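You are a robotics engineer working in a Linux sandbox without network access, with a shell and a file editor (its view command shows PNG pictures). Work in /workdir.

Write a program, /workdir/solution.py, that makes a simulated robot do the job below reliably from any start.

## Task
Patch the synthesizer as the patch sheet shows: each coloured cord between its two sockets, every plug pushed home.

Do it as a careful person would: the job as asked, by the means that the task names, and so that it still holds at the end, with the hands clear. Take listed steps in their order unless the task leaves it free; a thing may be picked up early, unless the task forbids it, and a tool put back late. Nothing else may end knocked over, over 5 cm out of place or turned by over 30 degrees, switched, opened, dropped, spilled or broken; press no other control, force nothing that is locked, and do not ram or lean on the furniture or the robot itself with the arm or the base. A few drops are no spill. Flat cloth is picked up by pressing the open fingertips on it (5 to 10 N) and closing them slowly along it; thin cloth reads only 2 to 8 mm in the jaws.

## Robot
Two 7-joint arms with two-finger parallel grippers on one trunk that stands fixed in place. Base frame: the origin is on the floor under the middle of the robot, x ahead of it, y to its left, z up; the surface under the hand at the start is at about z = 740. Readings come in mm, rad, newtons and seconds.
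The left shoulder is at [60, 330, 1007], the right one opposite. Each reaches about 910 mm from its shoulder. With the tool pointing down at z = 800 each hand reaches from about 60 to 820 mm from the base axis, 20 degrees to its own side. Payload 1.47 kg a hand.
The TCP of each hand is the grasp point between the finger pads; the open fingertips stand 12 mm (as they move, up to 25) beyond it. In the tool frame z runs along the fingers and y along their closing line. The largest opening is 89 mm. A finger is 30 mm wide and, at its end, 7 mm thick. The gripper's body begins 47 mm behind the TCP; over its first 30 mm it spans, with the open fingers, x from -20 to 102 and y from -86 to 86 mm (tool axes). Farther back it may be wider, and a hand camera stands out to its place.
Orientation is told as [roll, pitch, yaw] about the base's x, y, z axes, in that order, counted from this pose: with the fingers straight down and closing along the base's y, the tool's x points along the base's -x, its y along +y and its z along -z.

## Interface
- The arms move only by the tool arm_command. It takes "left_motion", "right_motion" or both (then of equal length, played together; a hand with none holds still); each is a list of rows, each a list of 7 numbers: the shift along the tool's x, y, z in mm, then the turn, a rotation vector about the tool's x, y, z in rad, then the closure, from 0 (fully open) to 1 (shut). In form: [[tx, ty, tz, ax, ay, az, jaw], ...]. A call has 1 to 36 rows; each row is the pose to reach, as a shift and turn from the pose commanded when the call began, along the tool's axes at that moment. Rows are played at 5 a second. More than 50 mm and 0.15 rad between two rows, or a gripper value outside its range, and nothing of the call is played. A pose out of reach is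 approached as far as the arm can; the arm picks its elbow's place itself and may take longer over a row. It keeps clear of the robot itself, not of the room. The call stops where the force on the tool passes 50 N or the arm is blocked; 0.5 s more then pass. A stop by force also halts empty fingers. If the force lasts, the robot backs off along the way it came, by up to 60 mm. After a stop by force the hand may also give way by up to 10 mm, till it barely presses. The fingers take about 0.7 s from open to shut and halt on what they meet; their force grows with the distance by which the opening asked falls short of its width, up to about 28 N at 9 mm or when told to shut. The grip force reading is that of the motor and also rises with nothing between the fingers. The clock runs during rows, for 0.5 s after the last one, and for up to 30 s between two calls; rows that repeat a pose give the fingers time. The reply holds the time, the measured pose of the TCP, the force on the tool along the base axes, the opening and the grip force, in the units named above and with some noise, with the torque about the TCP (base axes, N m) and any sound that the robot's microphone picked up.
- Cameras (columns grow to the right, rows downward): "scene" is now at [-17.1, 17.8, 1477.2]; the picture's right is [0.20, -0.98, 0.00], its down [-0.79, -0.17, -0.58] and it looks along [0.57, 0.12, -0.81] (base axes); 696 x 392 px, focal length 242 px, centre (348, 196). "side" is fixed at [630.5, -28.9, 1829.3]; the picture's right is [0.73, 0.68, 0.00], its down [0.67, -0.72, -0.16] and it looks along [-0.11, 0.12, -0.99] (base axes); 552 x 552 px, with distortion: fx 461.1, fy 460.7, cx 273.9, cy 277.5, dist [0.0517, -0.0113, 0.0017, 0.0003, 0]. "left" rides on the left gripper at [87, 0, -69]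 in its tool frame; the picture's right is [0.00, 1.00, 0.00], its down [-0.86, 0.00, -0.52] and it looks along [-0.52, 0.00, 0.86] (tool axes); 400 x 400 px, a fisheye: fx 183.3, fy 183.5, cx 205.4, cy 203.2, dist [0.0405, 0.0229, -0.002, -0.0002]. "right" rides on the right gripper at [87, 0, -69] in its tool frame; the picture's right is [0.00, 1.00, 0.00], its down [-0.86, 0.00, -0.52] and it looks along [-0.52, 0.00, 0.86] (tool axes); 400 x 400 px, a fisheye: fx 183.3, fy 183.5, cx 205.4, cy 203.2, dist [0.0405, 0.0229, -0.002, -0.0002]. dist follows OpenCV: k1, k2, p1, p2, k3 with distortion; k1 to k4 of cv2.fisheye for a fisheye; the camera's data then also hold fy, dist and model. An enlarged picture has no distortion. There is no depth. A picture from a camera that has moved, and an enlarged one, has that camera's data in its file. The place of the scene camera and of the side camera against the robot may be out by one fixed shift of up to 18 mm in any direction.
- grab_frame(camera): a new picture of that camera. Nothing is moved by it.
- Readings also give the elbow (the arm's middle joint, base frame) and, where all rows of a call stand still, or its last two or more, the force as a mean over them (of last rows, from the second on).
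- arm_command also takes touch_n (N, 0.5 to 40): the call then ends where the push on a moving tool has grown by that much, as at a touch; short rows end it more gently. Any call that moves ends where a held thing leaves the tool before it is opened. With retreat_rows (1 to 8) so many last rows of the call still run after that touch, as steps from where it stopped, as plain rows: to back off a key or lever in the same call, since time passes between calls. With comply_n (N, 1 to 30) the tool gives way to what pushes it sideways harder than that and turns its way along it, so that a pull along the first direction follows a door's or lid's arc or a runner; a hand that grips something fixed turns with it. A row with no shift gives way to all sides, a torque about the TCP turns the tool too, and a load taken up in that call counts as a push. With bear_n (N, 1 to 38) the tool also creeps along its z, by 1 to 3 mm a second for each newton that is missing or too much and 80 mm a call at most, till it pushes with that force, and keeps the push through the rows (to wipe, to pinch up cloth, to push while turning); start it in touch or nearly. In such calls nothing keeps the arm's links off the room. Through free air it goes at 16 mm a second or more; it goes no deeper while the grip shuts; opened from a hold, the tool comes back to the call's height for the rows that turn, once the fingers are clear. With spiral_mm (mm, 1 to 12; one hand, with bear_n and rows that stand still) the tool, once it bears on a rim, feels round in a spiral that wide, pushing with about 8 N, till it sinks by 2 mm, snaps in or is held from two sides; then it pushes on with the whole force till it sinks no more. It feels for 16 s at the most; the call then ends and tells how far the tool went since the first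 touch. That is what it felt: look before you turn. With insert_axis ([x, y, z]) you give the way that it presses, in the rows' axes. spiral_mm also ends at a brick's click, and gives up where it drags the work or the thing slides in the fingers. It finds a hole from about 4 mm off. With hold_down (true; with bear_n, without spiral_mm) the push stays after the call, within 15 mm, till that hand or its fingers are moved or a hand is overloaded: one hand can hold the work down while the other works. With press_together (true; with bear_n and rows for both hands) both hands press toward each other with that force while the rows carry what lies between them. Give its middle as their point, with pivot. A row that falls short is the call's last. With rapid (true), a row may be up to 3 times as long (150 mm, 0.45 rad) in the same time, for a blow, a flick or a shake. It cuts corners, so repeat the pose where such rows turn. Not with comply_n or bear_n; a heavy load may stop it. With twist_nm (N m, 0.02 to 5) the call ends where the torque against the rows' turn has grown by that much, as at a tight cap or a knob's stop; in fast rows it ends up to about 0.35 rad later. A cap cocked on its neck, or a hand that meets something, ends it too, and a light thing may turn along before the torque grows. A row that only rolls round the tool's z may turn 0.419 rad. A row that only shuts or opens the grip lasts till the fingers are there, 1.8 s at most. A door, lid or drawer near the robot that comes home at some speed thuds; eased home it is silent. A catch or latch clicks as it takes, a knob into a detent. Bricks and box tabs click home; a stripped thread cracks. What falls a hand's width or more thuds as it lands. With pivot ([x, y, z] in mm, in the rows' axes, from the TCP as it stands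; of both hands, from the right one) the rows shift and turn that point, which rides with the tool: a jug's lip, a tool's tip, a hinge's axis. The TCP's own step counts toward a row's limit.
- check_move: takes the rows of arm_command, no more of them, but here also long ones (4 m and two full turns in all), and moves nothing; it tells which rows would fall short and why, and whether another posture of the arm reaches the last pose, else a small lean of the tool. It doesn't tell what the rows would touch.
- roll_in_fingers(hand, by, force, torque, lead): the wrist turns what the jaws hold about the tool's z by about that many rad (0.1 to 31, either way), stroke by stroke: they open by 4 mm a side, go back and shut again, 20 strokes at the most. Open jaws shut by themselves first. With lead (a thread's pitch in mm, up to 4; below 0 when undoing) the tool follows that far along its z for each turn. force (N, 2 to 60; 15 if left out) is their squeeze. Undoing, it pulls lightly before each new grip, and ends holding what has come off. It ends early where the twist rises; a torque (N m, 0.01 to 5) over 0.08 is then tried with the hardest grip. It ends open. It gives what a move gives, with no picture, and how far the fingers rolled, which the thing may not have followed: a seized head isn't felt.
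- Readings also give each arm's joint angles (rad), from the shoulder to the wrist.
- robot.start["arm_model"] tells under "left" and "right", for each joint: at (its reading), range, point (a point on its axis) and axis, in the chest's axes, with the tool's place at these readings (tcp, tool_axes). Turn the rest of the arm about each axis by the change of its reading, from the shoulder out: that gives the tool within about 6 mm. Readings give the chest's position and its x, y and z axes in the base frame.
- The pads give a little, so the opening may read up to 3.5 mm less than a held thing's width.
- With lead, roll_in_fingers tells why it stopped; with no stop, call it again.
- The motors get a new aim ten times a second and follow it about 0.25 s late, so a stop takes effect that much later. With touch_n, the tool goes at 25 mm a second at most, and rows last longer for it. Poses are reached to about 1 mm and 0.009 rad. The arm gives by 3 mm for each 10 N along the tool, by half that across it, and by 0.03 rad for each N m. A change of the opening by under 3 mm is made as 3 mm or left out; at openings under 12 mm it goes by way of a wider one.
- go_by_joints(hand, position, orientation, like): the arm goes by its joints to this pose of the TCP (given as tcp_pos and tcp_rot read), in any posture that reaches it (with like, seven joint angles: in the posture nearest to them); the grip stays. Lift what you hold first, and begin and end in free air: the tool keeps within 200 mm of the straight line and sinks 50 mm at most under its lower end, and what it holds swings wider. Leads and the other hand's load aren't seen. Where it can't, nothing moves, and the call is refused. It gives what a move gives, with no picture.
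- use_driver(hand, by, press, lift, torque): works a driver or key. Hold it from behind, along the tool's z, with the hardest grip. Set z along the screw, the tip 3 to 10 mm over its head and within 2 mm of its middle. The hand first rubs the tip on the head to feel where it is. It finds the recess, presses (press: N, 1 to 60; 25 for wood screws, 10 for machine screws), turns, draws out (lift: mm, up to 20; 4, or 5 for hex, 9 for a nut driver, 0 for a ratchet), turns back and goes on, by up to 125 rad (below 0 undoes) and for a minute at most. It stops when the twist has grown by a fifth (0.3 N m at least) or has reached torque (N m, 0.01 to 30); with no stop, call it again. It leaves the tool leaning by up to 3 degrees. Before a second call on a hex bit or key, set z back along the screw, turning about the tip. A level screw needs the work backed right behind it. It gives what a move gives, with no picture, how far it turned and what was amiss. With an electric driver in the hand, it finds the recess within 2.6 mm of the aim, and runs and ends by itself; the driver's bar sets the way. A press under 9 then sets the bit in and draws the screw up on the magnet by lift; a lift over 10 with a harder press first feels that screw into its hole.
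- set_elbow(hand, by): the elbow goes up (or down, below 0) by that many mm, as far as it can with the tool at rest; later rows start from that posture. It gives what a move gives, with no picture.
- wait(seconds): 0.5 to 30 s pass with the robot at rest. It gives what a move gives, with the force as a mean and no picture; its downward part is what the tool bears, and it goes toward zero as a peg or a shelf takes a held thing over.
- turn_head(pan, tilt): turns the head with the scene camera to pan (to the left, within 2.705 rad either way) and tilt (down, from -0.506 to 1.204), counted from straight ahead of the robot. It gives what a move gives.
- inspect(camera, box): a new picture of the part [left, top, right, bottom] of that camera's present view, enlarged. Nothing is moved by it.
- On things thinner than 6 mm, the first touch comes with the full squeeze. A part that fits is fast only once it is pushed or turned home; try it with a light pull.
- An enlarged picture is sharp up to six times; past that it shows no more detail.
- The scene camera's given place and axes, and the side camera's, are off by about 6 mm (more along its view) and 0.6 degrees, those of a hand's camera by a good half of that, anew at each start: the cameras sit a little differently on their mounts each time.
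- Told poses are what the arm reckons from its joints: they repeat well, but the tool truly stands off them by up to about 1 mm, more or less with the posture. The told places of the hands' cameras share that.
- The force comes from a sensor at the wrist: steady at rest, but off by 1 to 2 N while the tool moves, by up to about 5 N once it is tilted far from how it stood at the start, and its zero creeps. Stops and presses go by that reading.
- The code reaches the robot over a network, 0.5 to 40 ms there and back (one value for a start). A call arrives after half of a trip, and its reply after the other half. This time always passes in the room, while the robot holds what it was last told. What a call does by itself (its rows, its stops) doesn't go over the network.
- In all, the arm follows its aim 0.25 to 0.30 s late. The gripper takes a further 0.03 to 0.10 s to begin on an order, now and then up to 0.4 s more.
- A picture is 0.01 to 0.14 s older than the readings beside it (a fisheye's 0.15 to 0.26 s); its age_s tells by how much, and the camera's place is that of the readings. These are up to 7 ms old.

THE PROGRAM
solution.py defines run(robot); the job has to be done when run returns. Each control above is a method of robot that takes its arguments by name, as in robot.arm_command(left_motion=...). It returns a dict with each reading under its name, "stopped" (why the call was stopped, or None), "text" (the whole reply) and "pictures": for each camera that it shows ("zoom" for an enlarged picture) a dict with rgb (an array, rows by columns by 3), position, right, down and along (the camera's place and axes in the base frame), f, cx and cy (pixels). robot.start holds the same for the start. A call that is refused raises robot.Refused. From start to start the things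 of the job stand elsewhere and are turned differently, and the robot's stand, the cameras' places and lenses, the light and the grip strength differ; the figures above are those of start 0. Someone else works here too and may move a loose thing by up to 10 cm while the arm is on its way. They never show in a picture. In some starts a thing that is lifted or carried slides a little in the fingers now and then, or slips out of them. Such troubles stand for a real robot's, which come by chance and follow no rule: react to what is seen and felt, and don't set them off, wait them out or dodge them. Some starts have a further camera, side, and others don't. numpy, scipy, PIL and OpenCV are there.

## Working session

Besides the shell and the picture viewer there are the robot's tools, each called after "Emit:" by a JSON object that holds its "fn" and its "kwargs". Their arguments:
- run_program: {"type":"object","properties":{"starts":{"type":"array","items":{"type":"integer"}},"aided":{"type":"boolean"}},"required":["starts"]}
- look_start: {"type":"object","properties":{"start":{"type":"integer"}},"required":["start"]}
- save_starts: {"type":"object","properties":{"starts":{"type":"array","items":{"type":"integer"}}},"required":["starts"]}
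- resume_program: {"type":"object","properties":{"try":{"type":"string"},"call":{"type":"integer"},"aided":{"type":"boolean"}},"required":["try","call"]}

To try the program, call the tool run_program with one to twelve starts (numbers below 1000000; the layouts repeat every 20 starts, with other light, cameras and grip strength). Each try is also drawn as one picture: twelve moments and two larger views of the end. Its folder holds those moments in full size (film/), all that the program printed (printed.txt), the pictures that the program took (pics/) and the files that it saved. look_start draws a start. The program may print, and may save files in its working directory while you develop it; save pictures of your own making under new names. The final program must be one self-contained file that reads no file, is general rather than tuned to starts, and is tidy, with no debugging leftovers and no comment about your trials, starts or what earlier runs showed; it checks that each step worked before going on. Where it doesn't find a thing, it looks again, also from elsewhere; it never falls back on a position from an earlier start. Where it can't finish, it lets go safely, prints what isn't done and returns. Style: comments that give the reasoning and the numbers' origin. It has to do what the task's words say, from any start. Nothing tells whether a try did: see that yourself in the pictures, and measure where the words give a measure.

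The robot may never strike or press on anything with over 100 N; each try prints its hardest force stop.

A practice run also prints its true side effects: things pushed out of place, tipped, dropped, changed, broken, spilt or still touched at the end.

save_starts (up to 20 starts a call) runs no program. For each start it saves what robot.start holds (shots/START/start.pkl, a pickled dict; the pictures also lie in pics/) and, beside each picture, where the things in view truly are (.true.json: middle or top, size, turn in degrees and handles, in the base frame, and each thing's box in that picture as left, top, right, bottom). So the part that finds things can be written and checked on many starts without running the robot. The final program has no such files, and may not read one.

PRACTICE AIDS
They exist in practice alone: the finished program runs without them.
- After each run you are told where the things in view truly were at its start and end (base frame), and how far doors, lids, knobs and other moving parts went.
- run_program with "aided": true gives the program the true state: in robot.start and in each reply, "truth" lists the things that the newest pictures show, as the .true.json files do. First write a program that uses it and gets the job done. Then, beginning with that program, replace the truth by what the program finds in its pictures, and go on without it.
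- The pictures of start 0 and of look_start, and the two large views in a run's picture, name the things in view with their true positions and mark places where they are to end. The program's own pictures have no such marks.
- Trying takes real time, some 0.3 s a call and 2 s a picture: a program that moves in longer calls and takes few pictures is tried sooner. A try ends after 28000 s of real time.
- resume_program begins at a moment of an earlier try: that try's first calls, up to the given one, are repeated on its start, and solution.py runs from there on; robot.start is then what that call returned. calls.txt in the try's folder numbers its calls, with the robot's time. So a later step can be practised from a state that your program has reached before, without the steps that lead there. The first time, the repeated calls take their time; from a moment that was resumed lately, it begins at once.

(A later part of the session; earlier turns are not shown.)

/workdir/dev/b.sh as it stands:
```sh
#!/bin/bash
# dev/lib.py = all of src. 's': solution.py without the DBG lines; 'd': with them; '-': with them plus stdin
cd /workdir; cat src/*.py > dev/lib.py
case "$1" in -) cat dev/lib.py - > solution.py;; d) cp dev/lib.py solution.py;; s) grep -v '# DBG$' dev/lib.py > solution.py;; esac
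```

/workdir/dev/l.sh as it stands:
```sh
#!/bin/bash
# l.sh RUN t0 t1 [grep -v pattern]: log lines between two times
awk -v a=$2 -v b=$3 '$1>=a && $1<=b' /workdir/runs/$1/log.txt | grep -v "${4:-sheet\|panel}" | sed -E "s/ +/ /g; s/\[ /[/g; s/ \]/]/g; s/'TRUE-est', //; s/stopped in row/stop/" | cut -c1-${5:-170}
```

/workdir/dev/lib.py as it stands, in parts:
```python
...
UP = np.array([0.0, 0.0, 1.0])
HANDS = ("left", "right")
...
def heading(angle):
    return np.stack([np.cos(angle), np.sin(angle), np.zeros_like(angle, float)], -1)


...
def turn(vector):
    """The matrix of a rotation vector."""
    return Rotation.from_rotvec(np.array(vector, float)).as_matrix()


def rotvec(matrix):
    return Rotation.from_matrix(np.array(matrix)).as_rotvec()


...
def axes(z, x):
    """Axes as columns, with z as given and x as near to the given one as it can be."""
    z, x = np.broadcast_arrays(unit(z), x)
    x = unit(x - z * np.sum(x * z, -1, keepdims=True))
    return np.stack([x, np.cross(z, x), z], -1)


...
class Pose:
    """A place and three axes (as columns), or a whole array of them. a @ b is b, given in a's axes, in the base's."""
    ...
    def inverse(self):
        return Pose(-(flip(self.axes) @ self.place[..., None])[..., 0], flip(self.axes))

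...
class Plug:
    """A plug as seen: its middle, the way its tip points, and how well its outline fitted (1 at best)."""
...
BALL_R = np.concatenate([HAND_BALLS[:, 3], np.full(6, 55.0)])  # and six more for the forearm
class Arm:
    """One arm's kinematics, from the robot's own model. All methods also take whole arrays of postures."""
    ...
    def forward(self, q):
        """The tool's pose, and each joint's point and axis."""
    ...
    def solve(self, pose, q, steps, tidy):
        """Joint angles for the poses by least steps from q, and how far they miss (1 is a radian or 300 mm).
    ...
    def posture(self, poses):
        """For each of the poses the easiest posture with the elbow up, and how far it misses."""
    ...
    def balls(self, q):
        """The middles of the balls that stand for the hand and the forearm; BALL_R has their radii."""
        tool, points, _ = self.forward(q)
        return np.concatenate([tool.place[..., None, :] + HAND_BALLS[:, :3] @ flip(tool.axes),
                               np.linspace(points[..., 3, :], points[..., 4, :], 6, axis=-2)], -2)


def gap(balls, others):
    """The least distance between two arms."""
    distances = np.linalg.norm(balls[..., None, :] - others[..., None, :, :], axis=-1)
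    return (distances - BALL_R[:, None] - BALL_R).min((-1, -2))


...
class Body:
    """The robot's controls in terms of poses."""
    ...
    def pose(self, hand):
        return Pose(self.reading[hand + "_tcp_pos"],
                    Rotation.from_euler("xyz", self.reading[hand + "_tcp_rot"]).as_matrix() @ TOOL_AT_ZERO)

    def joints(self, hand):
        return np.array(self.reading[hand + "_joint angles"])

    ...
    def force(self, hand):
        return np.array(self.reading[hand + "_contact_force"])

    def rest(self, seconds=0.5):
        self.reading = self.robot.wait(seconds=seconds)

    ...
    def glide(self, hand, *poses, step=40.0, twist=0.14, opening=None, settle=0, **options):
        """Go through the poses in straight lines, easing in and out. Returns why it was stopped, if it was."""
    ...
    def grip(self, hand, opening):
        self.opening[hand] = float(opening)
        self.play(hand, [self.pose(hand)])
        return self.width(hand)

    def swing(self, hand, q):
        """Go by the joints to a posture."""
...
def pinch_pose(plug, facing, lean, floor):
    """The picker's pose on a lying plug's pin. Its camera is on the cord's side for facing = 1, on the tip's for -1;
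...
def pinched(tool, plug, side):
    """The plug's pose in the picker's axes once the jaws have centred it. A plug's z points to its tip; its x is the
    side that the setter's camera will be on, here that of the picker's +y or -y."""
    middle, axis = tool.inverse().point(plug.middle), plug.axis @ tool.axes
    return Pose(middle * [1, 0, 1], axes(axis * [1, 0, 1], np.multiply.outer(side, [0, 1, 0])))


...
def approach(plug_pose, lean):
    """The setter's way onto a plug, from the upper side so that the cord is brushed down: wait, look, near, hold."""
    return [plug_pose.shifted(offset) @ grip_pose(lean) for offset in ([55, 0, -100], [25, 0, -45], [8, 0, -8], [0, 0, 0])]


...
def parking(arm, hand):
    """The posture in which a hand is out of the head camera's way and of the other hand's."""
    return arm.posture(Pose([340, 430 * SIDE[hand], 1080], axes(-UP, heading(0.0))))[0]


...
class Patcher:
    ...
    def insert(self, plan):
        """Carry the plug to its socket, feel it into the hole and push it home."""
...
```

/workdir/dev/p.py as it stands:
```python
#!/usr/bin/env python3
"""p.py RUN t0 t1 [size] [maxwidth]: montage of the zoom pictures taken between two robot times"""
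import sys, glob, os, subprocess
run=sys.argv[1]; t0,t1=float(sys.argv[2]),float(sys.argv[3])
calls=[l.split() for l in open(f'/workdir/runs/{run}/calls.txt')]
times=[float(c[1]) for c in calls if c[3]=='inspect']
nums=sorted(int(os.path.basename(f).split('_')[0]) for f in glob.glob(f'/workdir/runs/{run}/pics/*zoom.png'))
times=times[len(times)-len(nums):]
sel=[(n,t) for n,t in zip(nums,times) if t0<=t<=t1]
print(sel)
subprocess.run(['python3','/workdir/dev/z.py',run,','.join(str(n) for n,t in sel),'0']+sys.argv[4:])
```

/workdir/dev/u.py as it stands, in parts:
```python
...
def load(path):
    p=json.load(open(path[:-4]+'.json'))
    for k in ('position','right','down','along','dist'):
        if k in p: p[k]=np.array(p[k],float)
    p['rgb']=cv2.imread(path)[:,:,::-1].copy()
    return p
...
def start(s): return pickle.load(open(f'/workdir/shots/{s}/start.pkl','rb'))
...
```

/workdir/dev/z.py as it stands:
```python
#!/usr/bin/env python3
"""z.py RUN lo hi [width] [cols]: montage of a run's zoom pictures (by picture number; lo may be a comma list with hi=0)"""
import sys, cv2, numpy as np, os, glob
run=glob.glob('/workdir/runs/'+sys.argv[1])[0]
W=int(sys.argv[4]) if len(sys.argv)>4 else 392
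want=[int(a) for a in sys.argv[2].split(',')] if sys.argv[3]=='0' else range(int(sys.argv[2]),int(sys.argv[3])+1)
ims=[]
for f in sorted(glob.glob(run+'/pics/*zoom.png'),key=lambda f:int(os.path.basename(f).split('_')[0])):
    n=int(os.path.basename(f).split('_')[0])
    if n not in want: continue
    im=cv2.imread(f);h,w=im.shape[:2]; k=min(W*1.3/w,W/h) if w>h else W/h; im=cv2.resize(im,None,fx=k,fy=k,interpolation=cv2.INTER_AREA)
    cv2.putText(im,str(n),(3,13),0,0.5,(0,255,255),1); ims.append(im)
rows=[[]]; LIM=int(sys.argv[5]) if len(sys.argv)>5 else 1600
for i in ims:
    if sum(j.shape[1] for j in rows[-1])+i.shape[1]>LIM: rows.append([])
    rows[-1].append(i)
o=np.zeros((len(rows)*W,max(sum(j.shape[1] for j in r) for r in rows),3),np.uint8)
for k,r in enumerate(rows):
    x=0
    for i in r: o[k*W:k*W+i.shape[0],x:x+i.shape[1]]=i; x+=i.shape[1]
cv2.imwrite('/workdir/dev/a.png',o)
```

View /workdir/dev/a.png

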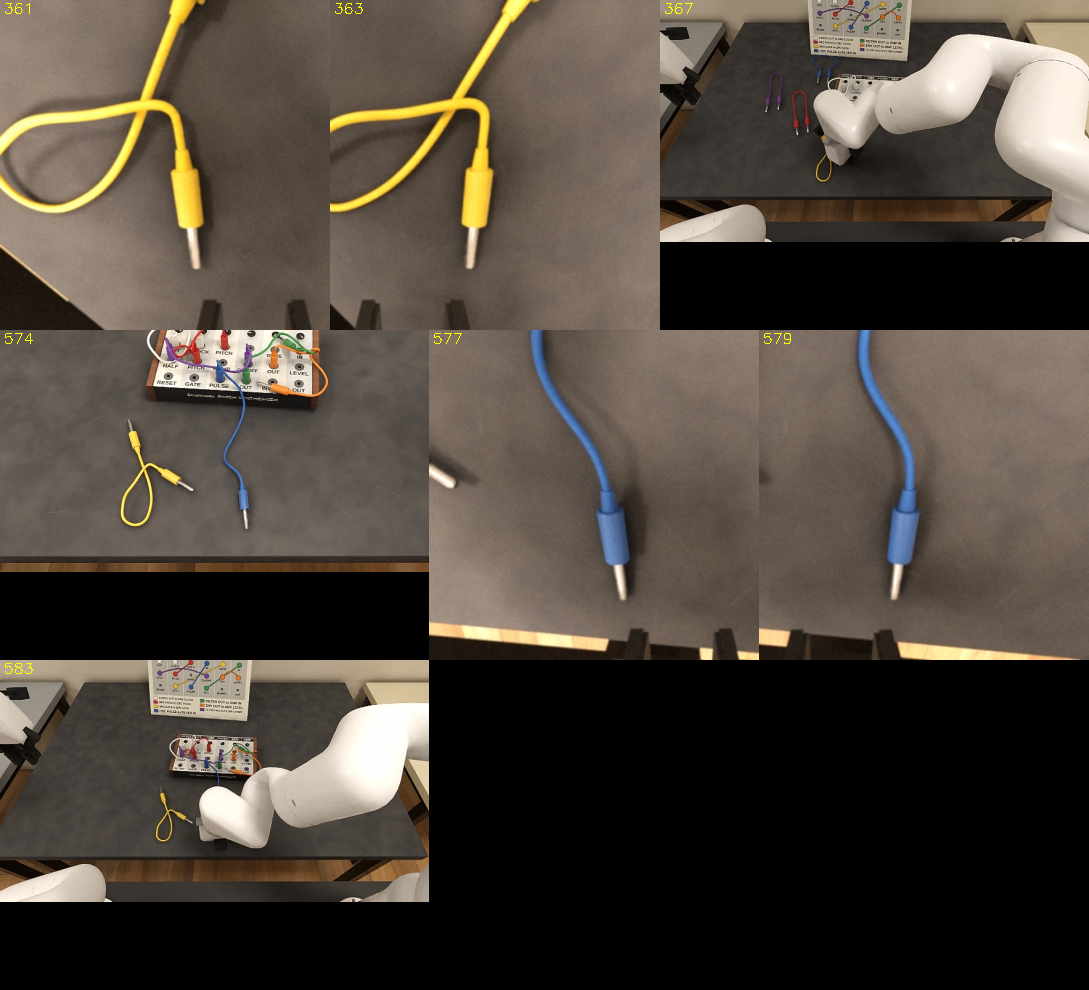

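```bash
cd /workdir && cat > dev/pp.py <<'E'
#!/usr/bin/env python3
"""pp.py size maxwidth RUN:t0:t1 ...: stacked montages"""
import sys, subprocess, cv2, numpy as np
ims=[]
for a in sys.argv[3:]:
    r,t0,t1=a.split(':'); subprocess.run(['python3','/workdir/dev/p.py',r,t0,t1,sys.argv[1],sys.argv[2]]); ims.append(cv2.imread('/workdir/dev/a.png'))
w=max(i.shape[1] for i in ims)
cv2.imwrite('/workdir/dev/a.png',np.vstack([np.pad(i,((0,0),(0,w-i.shape[1]),(0,0))) for i in ims]))
E
for s in 0 4 6 7; do echo == $s; grep -m3 TROUBLE runs/016_start$s/log.txt | cut -c1-130; done
```

```text
== 0
 456.9 TROUBLE the right hand did not get where it was sent (it fell short)
 515.7 TROUBLE the left hand did not get where it was sent (it fell short)
 641.7 TROUBLE the fingers closed to 0.0 mm, which is not the yellow plug's pin
== 4
 122.8 TROUBLE the blue plug is not seen clearly
 127.1 TROUBLE no plug was seen within reach
 127.1 TROUBLE no plug was seen within reach
== 6
 114.8 TROUBLE the fingers met something beside the white plug
 131.9 TROUBLE the fingers met something beside the white plug
 148.7 TROUBLE the fingers met something beside the white plug
== 7
  69.5 TROUBLE the fingers met something beside the white plug
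 704.5 TROUBLE the yellow plug did not find its socket
```

```bash
cd /workdir && dev/l.sh 016_start4 100 124 "track" 170; dev/l.sh 016_start6 100 116 "track" 170; dev/l.sh 016_start7 60 70 "track" 170; python3 dev/pp.py 260 1500 016_start4:100:123 016_start6:108:115 016_start7:60:70
```

```text
 100.2 feel -1.6 None 10.43 [1.9 -0.2 0.3]
 103.4 note left [-2. 3.5 13.3] ['heard: snap']
 103.4 push None 31.43 [-2. 3.5 13.3]
 104.2 note left [0.3 1.8 7.9] []
 104.2 in 31.43 [0.3 1.8 7.9] ([-0.8, 1.0, 0.0], 146.0, 0)
 109.5 scan b(443,28,-84|0.94)
 109.5 PLAN blue (0, 3) right c28.0 f1 [384.75 -94.59 900.] -140.0 -1.0 0.0 -60.0 60.0
 122.8 examine [456.59 44.12 750.67] [0.9 -0.34 0.25] 0.5 moved [13.8 16.11 3.67] ([-12.6, 25.9, -3.7], 127.0, 90)
 122.8 TROUBLE the blue plug is not seen clearly
 103.4 scan w(620,189,111|0.98)
 103.4 PLAN white (0, 1) left c6.9 f1 [470.6 40.01 860.] 160.0 1.0 0.0 -20.0 60.0
 111.0 examine [617.13 188.66 746.69] [-0.36 0.93 -0.01] 0.98 moved [-3.09 -0.57 -0.31] ([-0.1, 0.3, 0.3], -159.0, 90)
 114.8 down stop 6 [-0.36 0.07 5.68] [0.1 0. 1.5]
 114.8 TROUBLE the fingers met something beside the white plug
 65.5 examine [542.05 -132.47 746.72] [-0.94 0.34 -0.02] 0.98 moved [0.12 -0.32 -0.43] ([-0.0, 0.5, 0.3], -111.0, 90)
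 69.5 down stop 6 [1.14 -0.11 4.94] [-0.4 -1. 1.]
 69.5 TROUBLE the fingers met something beside the white plug
[(81, 109.6), (82, 110.6), (86, 120.6), (88, 122.8)]
[(88, 109.6), (90, 111.0), (93, 114.8)]
[(42, 64.1), (44, 65.5), (48, 69.5)]
```

View /workdir/dev/a.png

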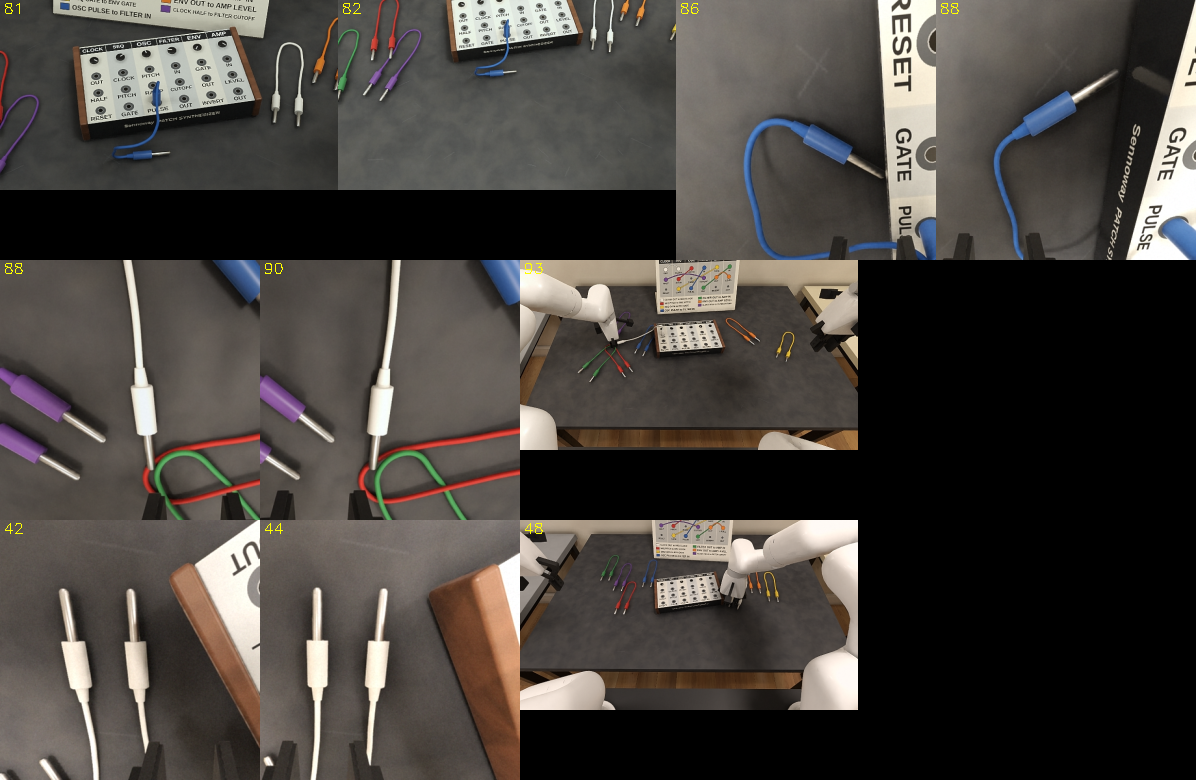

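```bash
cd /workdir && dev/l.sh 016_start4 28 100 "track" 170; echo; dev/l.sh 016_start0 425 460 "track" 170;  dev/l.sh 016_start0 490 517 "track" 170; grep -h "offer seen" runs/016_start*/log.txt | sed -E 's/.*seen \[ *([^]]*)\] \[ *([^]]*)\] ([0-9.]+).*/\1 \2 \3/' | awk '{ if ($2>3||$2<-3||$3>3||$3<-3||$5>0.06||$5<-0.06||$7<0.7) print}'; grep -h "heard" runs/016_start*/log.txt | grep -v snap | head
```

```text
 29.2 panel [555.08 -2.09 790.] 0.16 [18, 18, 18, 18, 18] {'scene': [-8.519, 5.267, -5.457, 0.002, 0.014, 0.008], 'left': [4.409, -0.209, 9.107, -0.007, -0.014, 0.018], '
 29.2 sheet [750.08 12.91 740.] -0.16 260 0 330 {'white': [(0, 0), (0, 1)], 'red': [(0, 2), (1, 1)], 'orange': [(1, 4), (1, 5)], 'yellow': [(0, 4), (2, 1)], 'green': [(0,
 29.2 scan w(528,-230,168|1.00) r(517,285,-175|0.90) r(513,325,-174|0.89) b(406,127,162|0.88) b(393,89,163|0.87) o(604,-317,155|0.87) y(534,-427,145|0.86) o(620,-281,155|
 29.2 PLAN blue (2, 2) right c4.0 f1 [320. 75. 1020.] -120.0 -1.0 0.0 -40.0 30.0
 54.1 examine [402.11 124.88 746.53] [-0.95 0.3 0.01] 1.0 moved [-3.44 -2.09 -0.47] ([-0.1, 0.1, 0.5], -106.0, 90)
 58.1 down None [0.24 0.32 -0.38] [0.1 -0.1 0.]
 59.0 pinch 6.3 [0. 0. -0.2]
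 66.2 offered 6.3 [-0.3 -0.4 0.1] [0.72 0.59 -0.36 1.73 1.24 2.14 -1.85]
 70.4 offer seen [0. 6.33 1.29] [0. -0.4 0.92] 0.94 ([-0.8, 1.2, 1.5], 67.0, 41)
 74.7 grip 13.7 [-0.3 -0.6 0.] [-1.3 -0.6 0.3]
 86.9 hover 13.7 [0.2 0.3 -0.4] [0.15 0.4 0.52 1.82 -0.24 0.98 0.07]
 88.8 ring [0.29 0.31 0.]
 90.3 aligned [0. 0.2 -0.3] [-0.24 0.19 -0.13] 320.0 ([-0.4, -0.2, 1.1], 146.0, 0)
 92.5 feel 0 stop 8 2.83 [0.1 0.4 0.]
 96.0 feel 1.6 stop 5 1.83 [0. 0.2 0.1]

 440.8 examine [398.85 283.51 748.34] [-1. -0.05 0.04] 0.99 moved [-3.49 -3.15 1.34] ([-0.9, 0.5, -1.3], -86.0, 90)
 444.3 down None [-0.13 0.4 0.58] [0.4 -0.2 -0.1]
 445.5 pinch 6.4 [0.3 -0.2 -0.1]
 452.4 offered 6.4 [-0.6 1.1 -2.] [0.5 0.58 -0.73 1.84 0.6 2.48 -2.45]
 456.9 TROUBLE the right hand did not get where it was sent (it fell short)
 498.9 examine [566.81 -228.72 746.95] [-1. 0.07 -0.01] 0.76 moved [4.84 0.93 -0.05] ([0.2, -0.3, 0.0], -93.0, 90)
 502.5 down None [0.1 -0.38 -0.03] [0.3 0.4 0.6]
 503.6 pinch 6.4 [0.4 0.4 0.8]
 511.3 offered 6.4 [-0.7 -0.1 1.6] [0.47 0.56 -0.69 1.84 0.59 2.46 -2.43]
 515.7 TROUBLE the left hand did not get where it was sent (it fell short)
-0.    1.14  3.09 0.   -0.06  1.   0.99
0.   -0.85 -1.15 0.   0.07 1.   1.0
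0.     2.77 -27.03 0.   0.01 1.   0.31
-0.     1.66 -32.65 0.   -0.01  1.   0.38
0.   6.33 1.29 0.   -0.4   0.92 0.94
0.   -18.01 -24.92 0.   -0.17  0.99 0.33
```

```bash
cd /workdir && python3 dev/pp.py 260 1500 016_start4:28:100 016_start0:440:458; ls runs/016_start4/film
```

```text
[(25, 29.5), (26, 29.6), (27, 31.2), (29, 32.3), (30, 33.0), (31, 33.8), (32, 34.8), (33, 35.9), (37, 52.7), (39, 54.1), (50, 70.4), (60, 86.9), (63, 88.9), (65, 90.3)]
[(299, 440.8), (307, 456.9)]
00_0s.png
01_8s.png
02_21s.png
03_31s.png
04_56s.png
05_69s.png
06_89s.png
07_100s.png
08_119s.png
09_133s.png
10_149s.png
11_159s.png
```

View /workdir/dev/a.png

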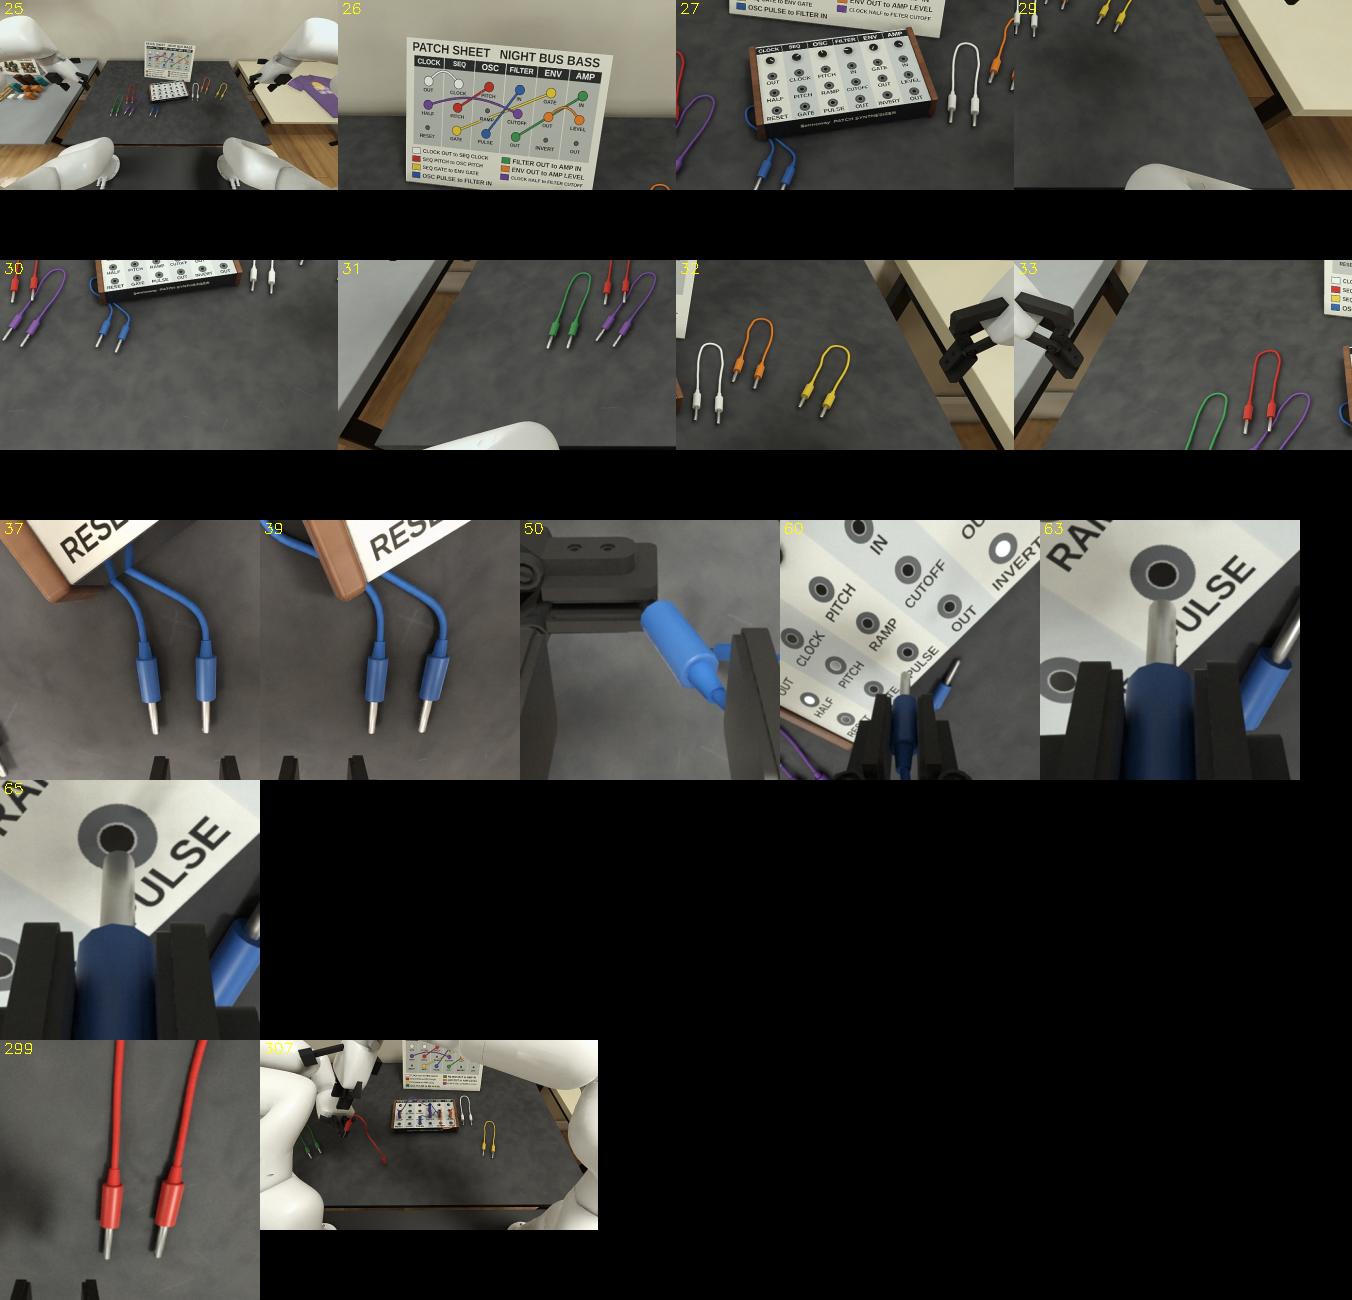

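```bash
cd /workdir && grep -B4 -A3 "offer seen.* 0\.3[0-9] " runs/016_start*/log.txt | sed -E "s/ +/ /g; s/\[ /[/g; s/ \]/]/g; s/'TRUE-est', //; s/runs.016_start//; s/.log.txt//" | cut -c1-170; dev/l.sh 016_start0 420 441 track; dev/l.sh 016_start0 480 499 track | grep PLAN; tail -8 runs/016_start7/log.txt | cut -c1-160; cat runs/016_start7/printed.txt | tail -3
```

```text
1- 43.4 examine [424.49 -96.14 747.24] [-0.98 0.2 -0.02] 0.98 moved [-0.25 -0.75 0.24] ([-0.5, 0.1, -0.2], -101.0, 90)
1- 47.0 down None [0.66 0.48 0.04] [-0.1 0.1 0.1]
1- 48.0 pinch 6.4 [0.2 0.2 0.5]
1- 55.0 offered 6.4 [1.8 0.2 0.1] [0.64 0.74 -0.69 1.6 1.08 2.5 -2.09]
1: 59.1 offer seen [-0. 0.38 -1.22] [-0. -0.03 1.] 0.95 ([-0.2, -0.3, -1.5], 62.0, 35)
1- 62.4 grip 13.6 [0.1 0.1 0.] [1.3 0.5 0.3]
1- 76.1 hover 13.2 [-0.3 0.4 0.1] [0.43 0.48 0.01 1.63 -0. 1.03 -1.65]
1- 76.1 track left 0.34 1.97
--
3- 230.7 examine [443.79 71.58 748.25] [-0.9 -0.36 -0.24] 0.97 moved [-3.99 -1.87 1.25] ([0.2, -0.6, -1.2], -71.0, 82)
3- 234.4 down None [0.7 -0.2 -0.32] [-0.4 0.1 0.4]
3- 235.2 pinch 6.0 [0.1 0.5 0.5]
3- 239.2 offered 0.0 [-0.5 0.3 0.4] [-0.22 1.1 0.71 1.46 0.83 1.45 -1.65]
3: 243.9 offer seen [0. 2.77 -27.03] [0. 0.01 1.] 0.31 ([-70.1, -10.7, -176.3], -71.0, 82)
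3- 243.9 TROUBLE the white plug is not seen in the right hand
3- 254.3 track scene 0.94 0.0
3- 254.3 scan w(448,75,-159|0.83)
--
3- 400.8 examine [446.21 69.63 747.33] [-0.9 -0.38 -0.21] 0.97 moved [-2.62 -2.05 0.33] ([0.8, 0.4, -0.3], -70.0, 82)
3- 404.4 down None [0.73 -0.22 -0.2] [-0.4 0.2 0.2]
3- 405.4 pinch 6.0 [-0.3 -0.5 2.2]
3- 409.4 offered 0.0 [-0.4 0.3 0.1] [-0.22 1.11 0.7 1.45 0.83 1.46 -1.65]
3: 414.0 offer seen [-0. 1.66 -32.65] [0. -0.01 1.] 0.38 ([-70.3, -13.6, -178.1], -70.0, 82)
3- 416.9 grip 0.0 [-0.4 -0.1 0.] [-0.5 0.3 0.6]
3- 416.9 TROUBLE the fingers closed to 0.0 mm, which is not the white plug's body
3- 428.4 track scene 0.94 0.0
--
5- 287.9 examine [497.33 101.09 748.38] [-0.93 -0.31 -0.21] 0.97 moved [-1.13 -0.83 1.38] ([-0.3, -0.1, -1.4], 106.0, 82)
5- 291.4 down None [-0.61 0.37 0.26] [-0.1 0.4 -0.6]
5- 292.2 pinch 6.0 [-0.3 0. -0.7]
5- 296.1 offered 0.0 [-3.7 0. -5.4] [1.7 1.66 -1.41 1.17 -0.25 0.62 2.5]
5: 301.2 offer seen [0. -18.01 -24.92] [0. -0.17 0.99] 0.33 ([103.3, -135.8, -127.3], 135.0, 0)
5- 301.2 TROUBLE the white plug is not seen in the right hand
5- 314.6 track scene 0.81 0.0
5- 314.6 scan w(498,102,-164|0.93)
 422.6 scan w(562,-230,176|0.93) r(402,287,-177|0.89) r(405,247,-178|0.88) g(423,453,-143|0.83) g(399,485,-143|0.81) y(401,-257,164|0.80) y(389,-295,164|0.78)
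 422.6 PLAN red (1, 1) left c8.9 f1 [320. 220. 1020.] 120.0 1.0 0.0 60.0 30.0
 440.8 examine [398.85 283.51 748.34] [-1. -0.05 0.04] 0.99 moved [-3.49 -3.15 1.34] ([-0.9, 0.5, -1.3], -86.0, 90)
 481.2 PLAN white (0, 0) right c11.9 f1 [320. -220. 1020.] -120.0 -1.0 0.0 -100.0 30.0
 685.0 feel 1.6 stopped in row 3  2.03 [-1.1 -0.6 -0.5]
 688.4 feel -1.6 stopped in row 5  1.23 [ 0.2 -0.5  0. ]
 691.7 feel 3.2 stopped in row 4  -0.27 [-1.  -1.  -0.3]
 695.3 feel -3.2 stopped in row 5  -0.67 [-0.9 -0.8 -0.2]
 699.0 feel 4.8 stopped in row 5  -0.57 [-1.1 -0.7 -0.5]
 702.8 feel -4.8 stopped in row 5  -0.67 [-0.9 -0.8 -0.4]
 704.5 TROUBLE the yellow plug did not find its socket
 710.3    note right [16.8 -1.9 -0.9] []
NO SNAP white
Trying again: the yellow plug did not find its socket
Not done: the right hand did not get where it was sent (it fell short)
```

```bash
cd /workdir && dev/b.sh - <<'E'

def run(robot):
    body = Body(robot)
    for hand in HANDS: body.swing(hand, parking(body.arms[hand], hand))
    body.swing("left", np.array([0.5,0.58,-0.73,1.84,0.6,2.48,-2.45]))
    way = np.radians(120)
    meeting = Pose([320,220,1020], axes(np.sin(0.6) * heading(way) - np.cos(0.6) * UP, UP))
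    ap = approach(meeting, 0.0)
    arm = body.arms["right"]
    q = arm.posture(ap[0])[0]
    print(q.round(2), arm.forward(q)[1].round(0).tolist())
    body.swing("right", q)
    print(body.joints("right"), body.reading["right_elbow"])
    for p in ap[1:]:
        off = body.pose("right").inverse() @ p
        print(robot.check_move(right_motion=[[*off.place.tolist(), *rotvec(off.axes).tolist(), 0.5]])["text"][:400])
        body.glide("right", p, opening=40, step=25, settle=2)
        print(body.reading["text"][:300])
        print("miss", (body.pose("right").place - p.place).round(1), "gap", gap(arm.balls(body.joints("right")), body.arms["left"].balls(body.joints("left"))), body.joints("right"), body.reading["right_elbow"])
    robot.grab_frame(camera="side")
E
```

```text
(no output)
```

Emit:
{"fn": "run_program", "kwargs": {"starts": [0]}}

```text
start 0: the program ran to its end; ended at 17 s after 11 calls; force stops 0; side effects: none; picture: runs/018_start0/film.png
truly, at the start (base frame, mm): white patch cord middle [671.0, -214.0, 743.0]; white patch plug middle [569.0, -189.0, 747.0], turned -93.0 degrees; white patch plug middle [567.0, -229.0, 747.0], turned -93.0 degrees; red patch cord middle [502.0, 272.0, 743.0]; red patch plug middle [398.0, 284.0, 747.0], turned -85.0 degrees; red patch plug middle [402.0, 245.0, 747.0], turned -86.0 degrees; yellow patch cord middle [500.0, -306.0, 743.0]; yellow patch plug middle [407.0, -260.0, 747.0], turned -105.0 degrees; yellow patch plug middle [396.0, -298.0, 747.0], turned -105.0 degrees; blue patch cord middle [511.0, 201.0, 743.0]; blue patch plug middle [407.0, 195.0, 747.0], turned -76.0 degrees; blue patch plug middle [416.0, 157.0, 747.0], turned -76.0 degrees; green patch cord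 middle [484.0, 529.0, 743.0]; green patch plug middle [391.0, 482.0, 747.0], turned -52.0 degrees; green patch plug middle [416.0, 451.0, 747.0], turned -52.0 degrees; orange patch cord middle [729.0, -279.0, 743.0]
truly, at the end (base frame, mm): white patch cord middle [671.0, -214.0, 743.0]; white patch plug middle [569.0, -189.0, 747.0], turned -93.0 degrees; white patch plug middle [567.0, -229.0, 747.0], turned -93.0 degrees; red patch cord middle [502.0, 272.0, 743.0]; red patch plug middle [398.0, 284.0, 747.0], turned -85.0 degrees; red patch plug middle [402.0, 245.0, 747.0], turned -86.0 degrees; yellow patch cord middle [500.0, -306.0, 743.0]; yellow patch plug middle [407.0, -260.0, 747.0], turned -105.0 degrees; yellow patch plug middle [396.0, -298.0, 747.0], turned -105.0 degrees; blue patch cord middle [511.0, 201.0, 743.0]; blue patch plug middle [407.0, 195.0, 747.0], turned -76.0 degrees; blue patch plug middle [416.0, 157.0, 747.0], turned -76.0 degrees; green patch cord middle [484.0, 529.0, 743.0]; green patch plug middle [391.0, 482.0, 747.0], turned -52.0 degrees; green patch plug middle [416.0, 451.0, 747.0], turned -52.0 degrees; orange patch cord middle [729.0, -279.0, 743.0]
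[ 0.9   0.21 -0.01  1.39  0.58  1.35 -1.29] [[60.0, -330.0, 1007.0], [60.0, -330.0, 1007.0], [98.0, -283.0, 1294.0], [130.0, -243.0, 1283.0], [349.0, 23.0, 1350.0], [349.0, 23.0, 1350.0], [376.0, 122.0, 1282.0]]
[ 0.85   0.204  0.038  1.4    0.564  1.337 -1.285] [132.1, -245.1, 1283.0]
right hand would fall short: row 1 (row 1: the arm would meet the other arm; short by 12.0 mm and 0.0 rad; another posture of the arm reaches the last pose)
t: 14.4
left_tcp_pos: [332.4, 242.6, 999.0]
left_tcp_rot: [1.576, 0.97, 2.098]
left_contact_force: [-0.6, 1.1, -1.0]
left_moment: [-0.07, 0.16, 0.2]
left_gripper_width: 88.8
left_finger_force: 0.1
left_joint angles: [0.433, 0.548, -0.646, 1.847, 0.593, 2.452, -2.405]
left_elbow: [244.2, 280.1, 1234.
miss [-0.7  0.1 13. ] gap -1.0597463857001657 [ 0.859  0.195  0.056  1.545  0.581  1.213 -1.339] [129.0, -246.0, 1284.0]
every row is in reach
t: 16.1
left_tcp_pos: [332.4, 242.6, 999.0]
left_tcp_rot: [1.576, 0.97, 2.098]
left_contact_force: [-0.6, 1.0, -1.0]
left_mean force: [-0.65, 1.15, -0.97]
left_moment: [-0.07, 0.16, 0.2]
left_gripper_width: 88.8
left_finger_force: 0.1
left_joint angles: [0.433, 0.548, -0.646, 1.847, 0.593, 2.452, -2
miss [ 0.2 -0.2 -0.2] gap -4.8222832816576044 [ 0.862  0.211  0.075  1.669  0.607  1.086 -1.403] [130.1, -242.0, 1281.8]
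every row is in reach
t: 17.2
left_tcp_pos: [332.4, 242.6, 999.0]
left_tcp_rot: [1.576, 0.97, 2.098]
left_contact_force: [-0.6, 1.1, -1.0]
left_mean force: [-0.64, 1.12, -0.98]
left_moment: [-0.06, 0.16, 0.2]
left_gripper_width: 88.8
left_finger_force: 0.1
left_joint angles: [0.433, 0.548, -0.646, 1.847, 0.593, 2.452, -2
miss [-0.3 -0.7 -0.1] gap 1.9286229152059065 [ 0.859  0.211  0.077  1.698  0.616  1.061 -1.424] [131.0, -242.1, 1282.9]
```

```bash
cd /workdir && dev/b.sh - <<'E'

def run(robot):
    body = Body(robot)
    for hand in HANDS: body.swing(hand, parking(body.arms[hand], hand))
    way = np.radians(120)
    meeting = Pose([380,75,1020], axes(np.sin(0.6) * heading(way) - np.cos(0.6) * UP, UP))
    plug = Plug("red", [0,0,747], [1,0,0])
    L, R = body.arms["left"], body.arms["right"]
    for facing in (1.0,):
        held = pinched(pinch_pose(plug, facing, 0.0, 740), plug, 1.0)
        body.swing("left", L.posture(meeting @ held.inverse())[0]); body.grip("left", 6)
        tool = body.pose("left")
        body.swing("right", R.posture(approach(meeting, 0.0)[0])[0])
        for opening in (40, 28):
            body.grip("right", opening)
            for rel in (0.1, 0.0, -0.07, -0.14, -0.22, -0.32):
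                line = ""
                for roll in (-0.7, -0.5, -0.3, 0, 0.3, 0.5, 0.7):
                    pose = tool @ pinched(pinch_pose(plug, facing, rel, 700), plug, 1.0) @ Pose(0 * UP, turn(roll * UP))
                    ap = approach(pose, 0.0)
                    offs = [body.pose("right").inverse() @ p for p in ap]
                    text = robot.check_move(right_motion=[[*o.place.tolist(), *rotvec(o.axes).tolist(), 1 - opening / 89] for o in offs])["text"]
                    qs = [R.solve(p, body.joints("right"), 10, 0)[0] for p in ap]
                    g = min(gap(R.balls(q), L.balls(body.joints("left"))) for q in qs)
                    line += " %4.0f%-6s" % (g, "ok" if "every row" in text else "X" + "".join(re.findall(r"row (\d):", text)))
                print(opening, "%5.2f" % rel, line)
E
```

```text
(no output)
```

Emit:
{"fn": "run_program", "kwargs": {"starts": [0]}}

```text
start 0: the program ran to its end; ended at 16 s after 91 calls; force stops 0; side effects: none; picture: runs/019_start0/film.png
truly, at the start (base frame, mm): white patch cord middle [671.0, -214.0, 743.0]; white patch plug middle [569.0, -189.0, 747.0], turned -93.0 degrees; white patch plug middle [567.0, -229.0, 747.0], turned -93.0 degrees; red patch cord middle [502.0, 272.0, 743.0]; red patch plug middle [398.0, 284.0, 747.0], turned -85.0 degrees; red patch plug middle [402.0, 245.0, 747.0], turned -86.0 degrees; yellow patch cord middle [500.0, -306.0, 743.0]; yellow patch plug middle [407.0, -260.0, 747.0], turned -105.0 degrees; yellow patch plug middle [396.0, -298.0, 747.0], turned -105.0 degrees; blue patch cord middle [511.0, 201.0, 743.0]; blue patch plug middle [407.0, 195.0, 747.0], turned -76.0 degrees; blue patch plug middle [416.0,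 157.0, 747.0], turned -76.0 degrees; green patch cord middle [484.0, 529.0, 743.0]; green patch plug middle [391.0, 482.0, 747.0], turned -52.0 degrees; green patch plug middle [416.0, 451.0, 747.0], turned -52.0 degrees; orange patch cord middle [729.0, -279.0, 743.0]
truly, at the end (base frame, mm): white patch cord middle [671.0, -214.0, 743.0]; white patch plug middle [569.0, -189.0, 747.0], turned -93.0 degrees; white patch plug middle [567.0, -229.0, 747.0], turned -93.0 degrees; red patch cord middle [502.0, 272.0, 743.0]; red patch plug middle [398.0, 284.0, 747.0], turned -85.0 degrees; red patch plug middle [402.0, 245.0, 747.0], turned -86.0 degrees; yellow patch cord middle [500.0, -306.0, 743.0]; yellow patch plug middle [407.0, -260.0, 747.0], turned -105.0 degrees; yellow patch plug middle [396.0, -298.0, 747.0], turned -105.0 degrees; blue patch cord middle [511.0, 201.0, 743.0]; blue patch plug middle [407.0, 195.0, 747.0], turned -76.0 degrees; blue patch plug middle [416.0, 157.0, 747.0], turned -76.0 degrees; green patch cord middle [484.0, 529.0, 743.0]; green patch plug middle [391.0, 482.0, 747.0], turned -52.0 degrees; green patch plug middle [416.0, 451.0, 747.0], turned -52.0 degrees; orange patch cord middle [729.0, -279.0, 743.0]
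40  0.10    26ok       26ok       26ok       22ok       25ok       26ok       26ok    
40  0.00    23ok       22ok       16ok       12ok       14ok       18ok       23ok    
40 -0.07    20ok       16ok        9ok        5ok        6ok       10ok       17ok    
40 -0.14    18ok       10ok        3ok       -1ok       -2ok        3ok       10ok    
40 -0.22     9ok        4ok       -3ok       -9ok       -9ok       -4ok       -0ok    
40 -0.32    -4ok       -6ok       -8ok      -16ok      -16ok      -16X1      -12X1    
28  0.10    26ok       26ok       26ok       22ok       25ok       26ok       26ok    
28  0.00    23ok       22ok       16ok       12ok       14ok       18ok       23ok    
28 -0.07    20ok       16ok        9ok        5ok        6ok       10ok       17ok    
28 -0.14    18ok       10ok        3ok       -1ok       -2ok        3ok       10ok    
28 -0.22     9ok        4ok       -3ok       -9ok       -9ok       -4ok       -0ok    
28 -0.32    -4ok       -6ok       -8ok      -16ok      -16ok      -16X1      -12X1
```

```bash
cd /workdir && cat > /tmp/t.py <<'E'
import sys; sys.path.insert(0,'/workdir/dev')
from lib import *
import pickle
s=pickle.load(open('/workdir/shots/0/start.pkl','rb'))
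chest=np.array(s["chest position"]); A={h:Arm(s["arm_model"][h],chest) for h in HANDS}
ql=np.array([0.433, 0.548, -0.646, 1.847, 0.593, 2.452, -2.405])
way = np.radians(120)
meeting = Pose([320,220,1020], axes(np.sin(0.6) * heading(way) - np.cos(0.6) * UP, UP))
t=meeting.inverse() @ A["left"].forward(ql)[0]
print(t.place.round(1), t.axes.round(2))
for qr in ([0.85,0.204,0.038,1.4,0.564,1.337,-1.285],[ 0.859,0.195,0.056,1.545,0.581,1.213,-1.339],[ 0.862,0.211,0.075,1.669,0.607,1.086,-1.403]):
    a,b=A["right"].balls(np.array(qr)),A["left"].balls(ql)
    d=np.linalg.norm(a[:,None]-b[None],axis=-1)-BALL_R[:,None]-BALL_R
    print([(divmod(int(i),18),round(d.ravel()[i])) for i in np.argsort(d.ravel())[:9]])
E
python3 /tmp/t.py; sed -n '/PLAN red (1, 1)/,+4p' runs/016_start0/log.txt | head -12 | cut -c1-150
```

```text
[-0.8 21.7 25.3] [[-0.  1.  0.]
 [ 0.  0. -1.]
 [-1. -0. -0.]]
[((7, 12), 27), ((7, 13), 32), ((0, 13), 38), ((0, 14), 49), ((1, 14), 50), ((1, 13), 57), ((3, 13), 59), ((0, 12), 63), ((4, 13), 65)]
[((7, 13), -1), ((7, 12), 10), ((7, 14), 41), ((1, 14), 43), ((1, 7), 47), ((8, 13), 48), ((0, 13), 51), ((0, 14), 51), ((3, 13), 51)]
[((7, 13), -5), ((1, 7), 16), ((7, 14), 22), ((7, 12), 26), ((0, 0), 31), ((3, 7), 39), ((8, 13), 42), ((0, 7), 53), ((1, 0), 56)]
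 422.6 PLAN red (1, 1) left c8.9 f1 [ 320.  220. 1020.] 120.0 1.0 0.0 60.0 30.0
 440.8 examine [398.85 283.51 748.34] [-1.   -0.05  0.04] 0.99 moved [-3.49 -3.15  1.34] ('TRUE-est', [-0.9, 0.5, -1.3], -86.0, 90)
 444.3 down None [-0.13  0.4   0.58] [ 0.4 -0.2 -0.1]
 445.5 pinch 6.4 [ 0.3 -0.2 -0.1]
 452.4 offered 6.4 [-0.6  1.1 -2. ] [ 0.5   0.58 -0.73  1.84  0.6   2.48 -2.45]
```

```bash
cd /workdir && grep -n " 8[1-3]\.. s" runs/016_start2/calls.txt | cut -d: -f2 | tr '\n' ';'; cat > dev/res.py <<'E'

def resumed(robot, n):
    import pickle
    first = robot.start
    class R:
        start = pickle.load(open('/workdir/shots/%d/start.pkl' % n,'rb'))
        def __getattr__(s, k): return getattr(robot, k)
    body = Body(R()); body.reading = first
    return body
E
(cat dev/res.py; cat <<'E'

def run(robot):
    body = resumed(robot, 2)
    hand = "left"; body.opening[hand] = 0.0
    body.rest(); f0 = body.force(hand)
    top = body.pose(hand)  # tip about 10 over the rim
    def depth(): return top.place[2] - body.pose(hand).place[2] - 10
    def attempt(goal):
        body.glide(hand, goal + -6 * UP, step=6, settle=2)
        st = body.glide(hand, goal + -19 * UP, step=2, touch_n=3)
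        out = "touch %.1f %s" % (depth(), (body.pose(hand).place - goal.place)[:2].round(1))
        for i in range(5):
            if depth() > 6: break
            f = body.force(hand) - f0
            body.glide(hand, body.pose(hand) + (0.4 * f * [1,1,0] - min(3, 0.5 * (8 - f[2])) * UP), step=3, settle=2)
            out += " | %.1f %s %s" % (depth(), (body.pose(hand).place - goal.place)[:2].round(1), (body.force(hand) - f0).round(0))
        return out
    def null():
        for i in range(3):
            f = body.force(hand) - f0
            body.glide(hand, body.pose(hand) + 0.4 * f * [1,1,0], step=3, settle=2)
    print(attempt(top))
    if depth() < 6:
        body.glide(hand, body.pose(hand) + 9 * UP); print(attempt(top + -1.6 * top.x))
    null()
    centre = Pose([*body.pose(hand).place[:2], top.place[2]], top.axes)
    print("centre", (centre.place - top.place) @ top.axes, top.axes.round(2).tolist())
    for r in (1.5, 2.2, 3.0):
        for d in (top.x, top.y, -top.x, -top.y):
            body.glide(hand, body.pose(hand) + (depth() + 7) * UP, step=5, settle=2)
            print(r, (r * d)[:2].round(1), re.sub(r" +", " ", attempt(centre + r * d)))
E
) | dev/b.sh -
```

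```text
51 81.8 s arm_command;52 81.9 s inspect;53 83.3 s arm_command;54 83.3 s inspect;
```

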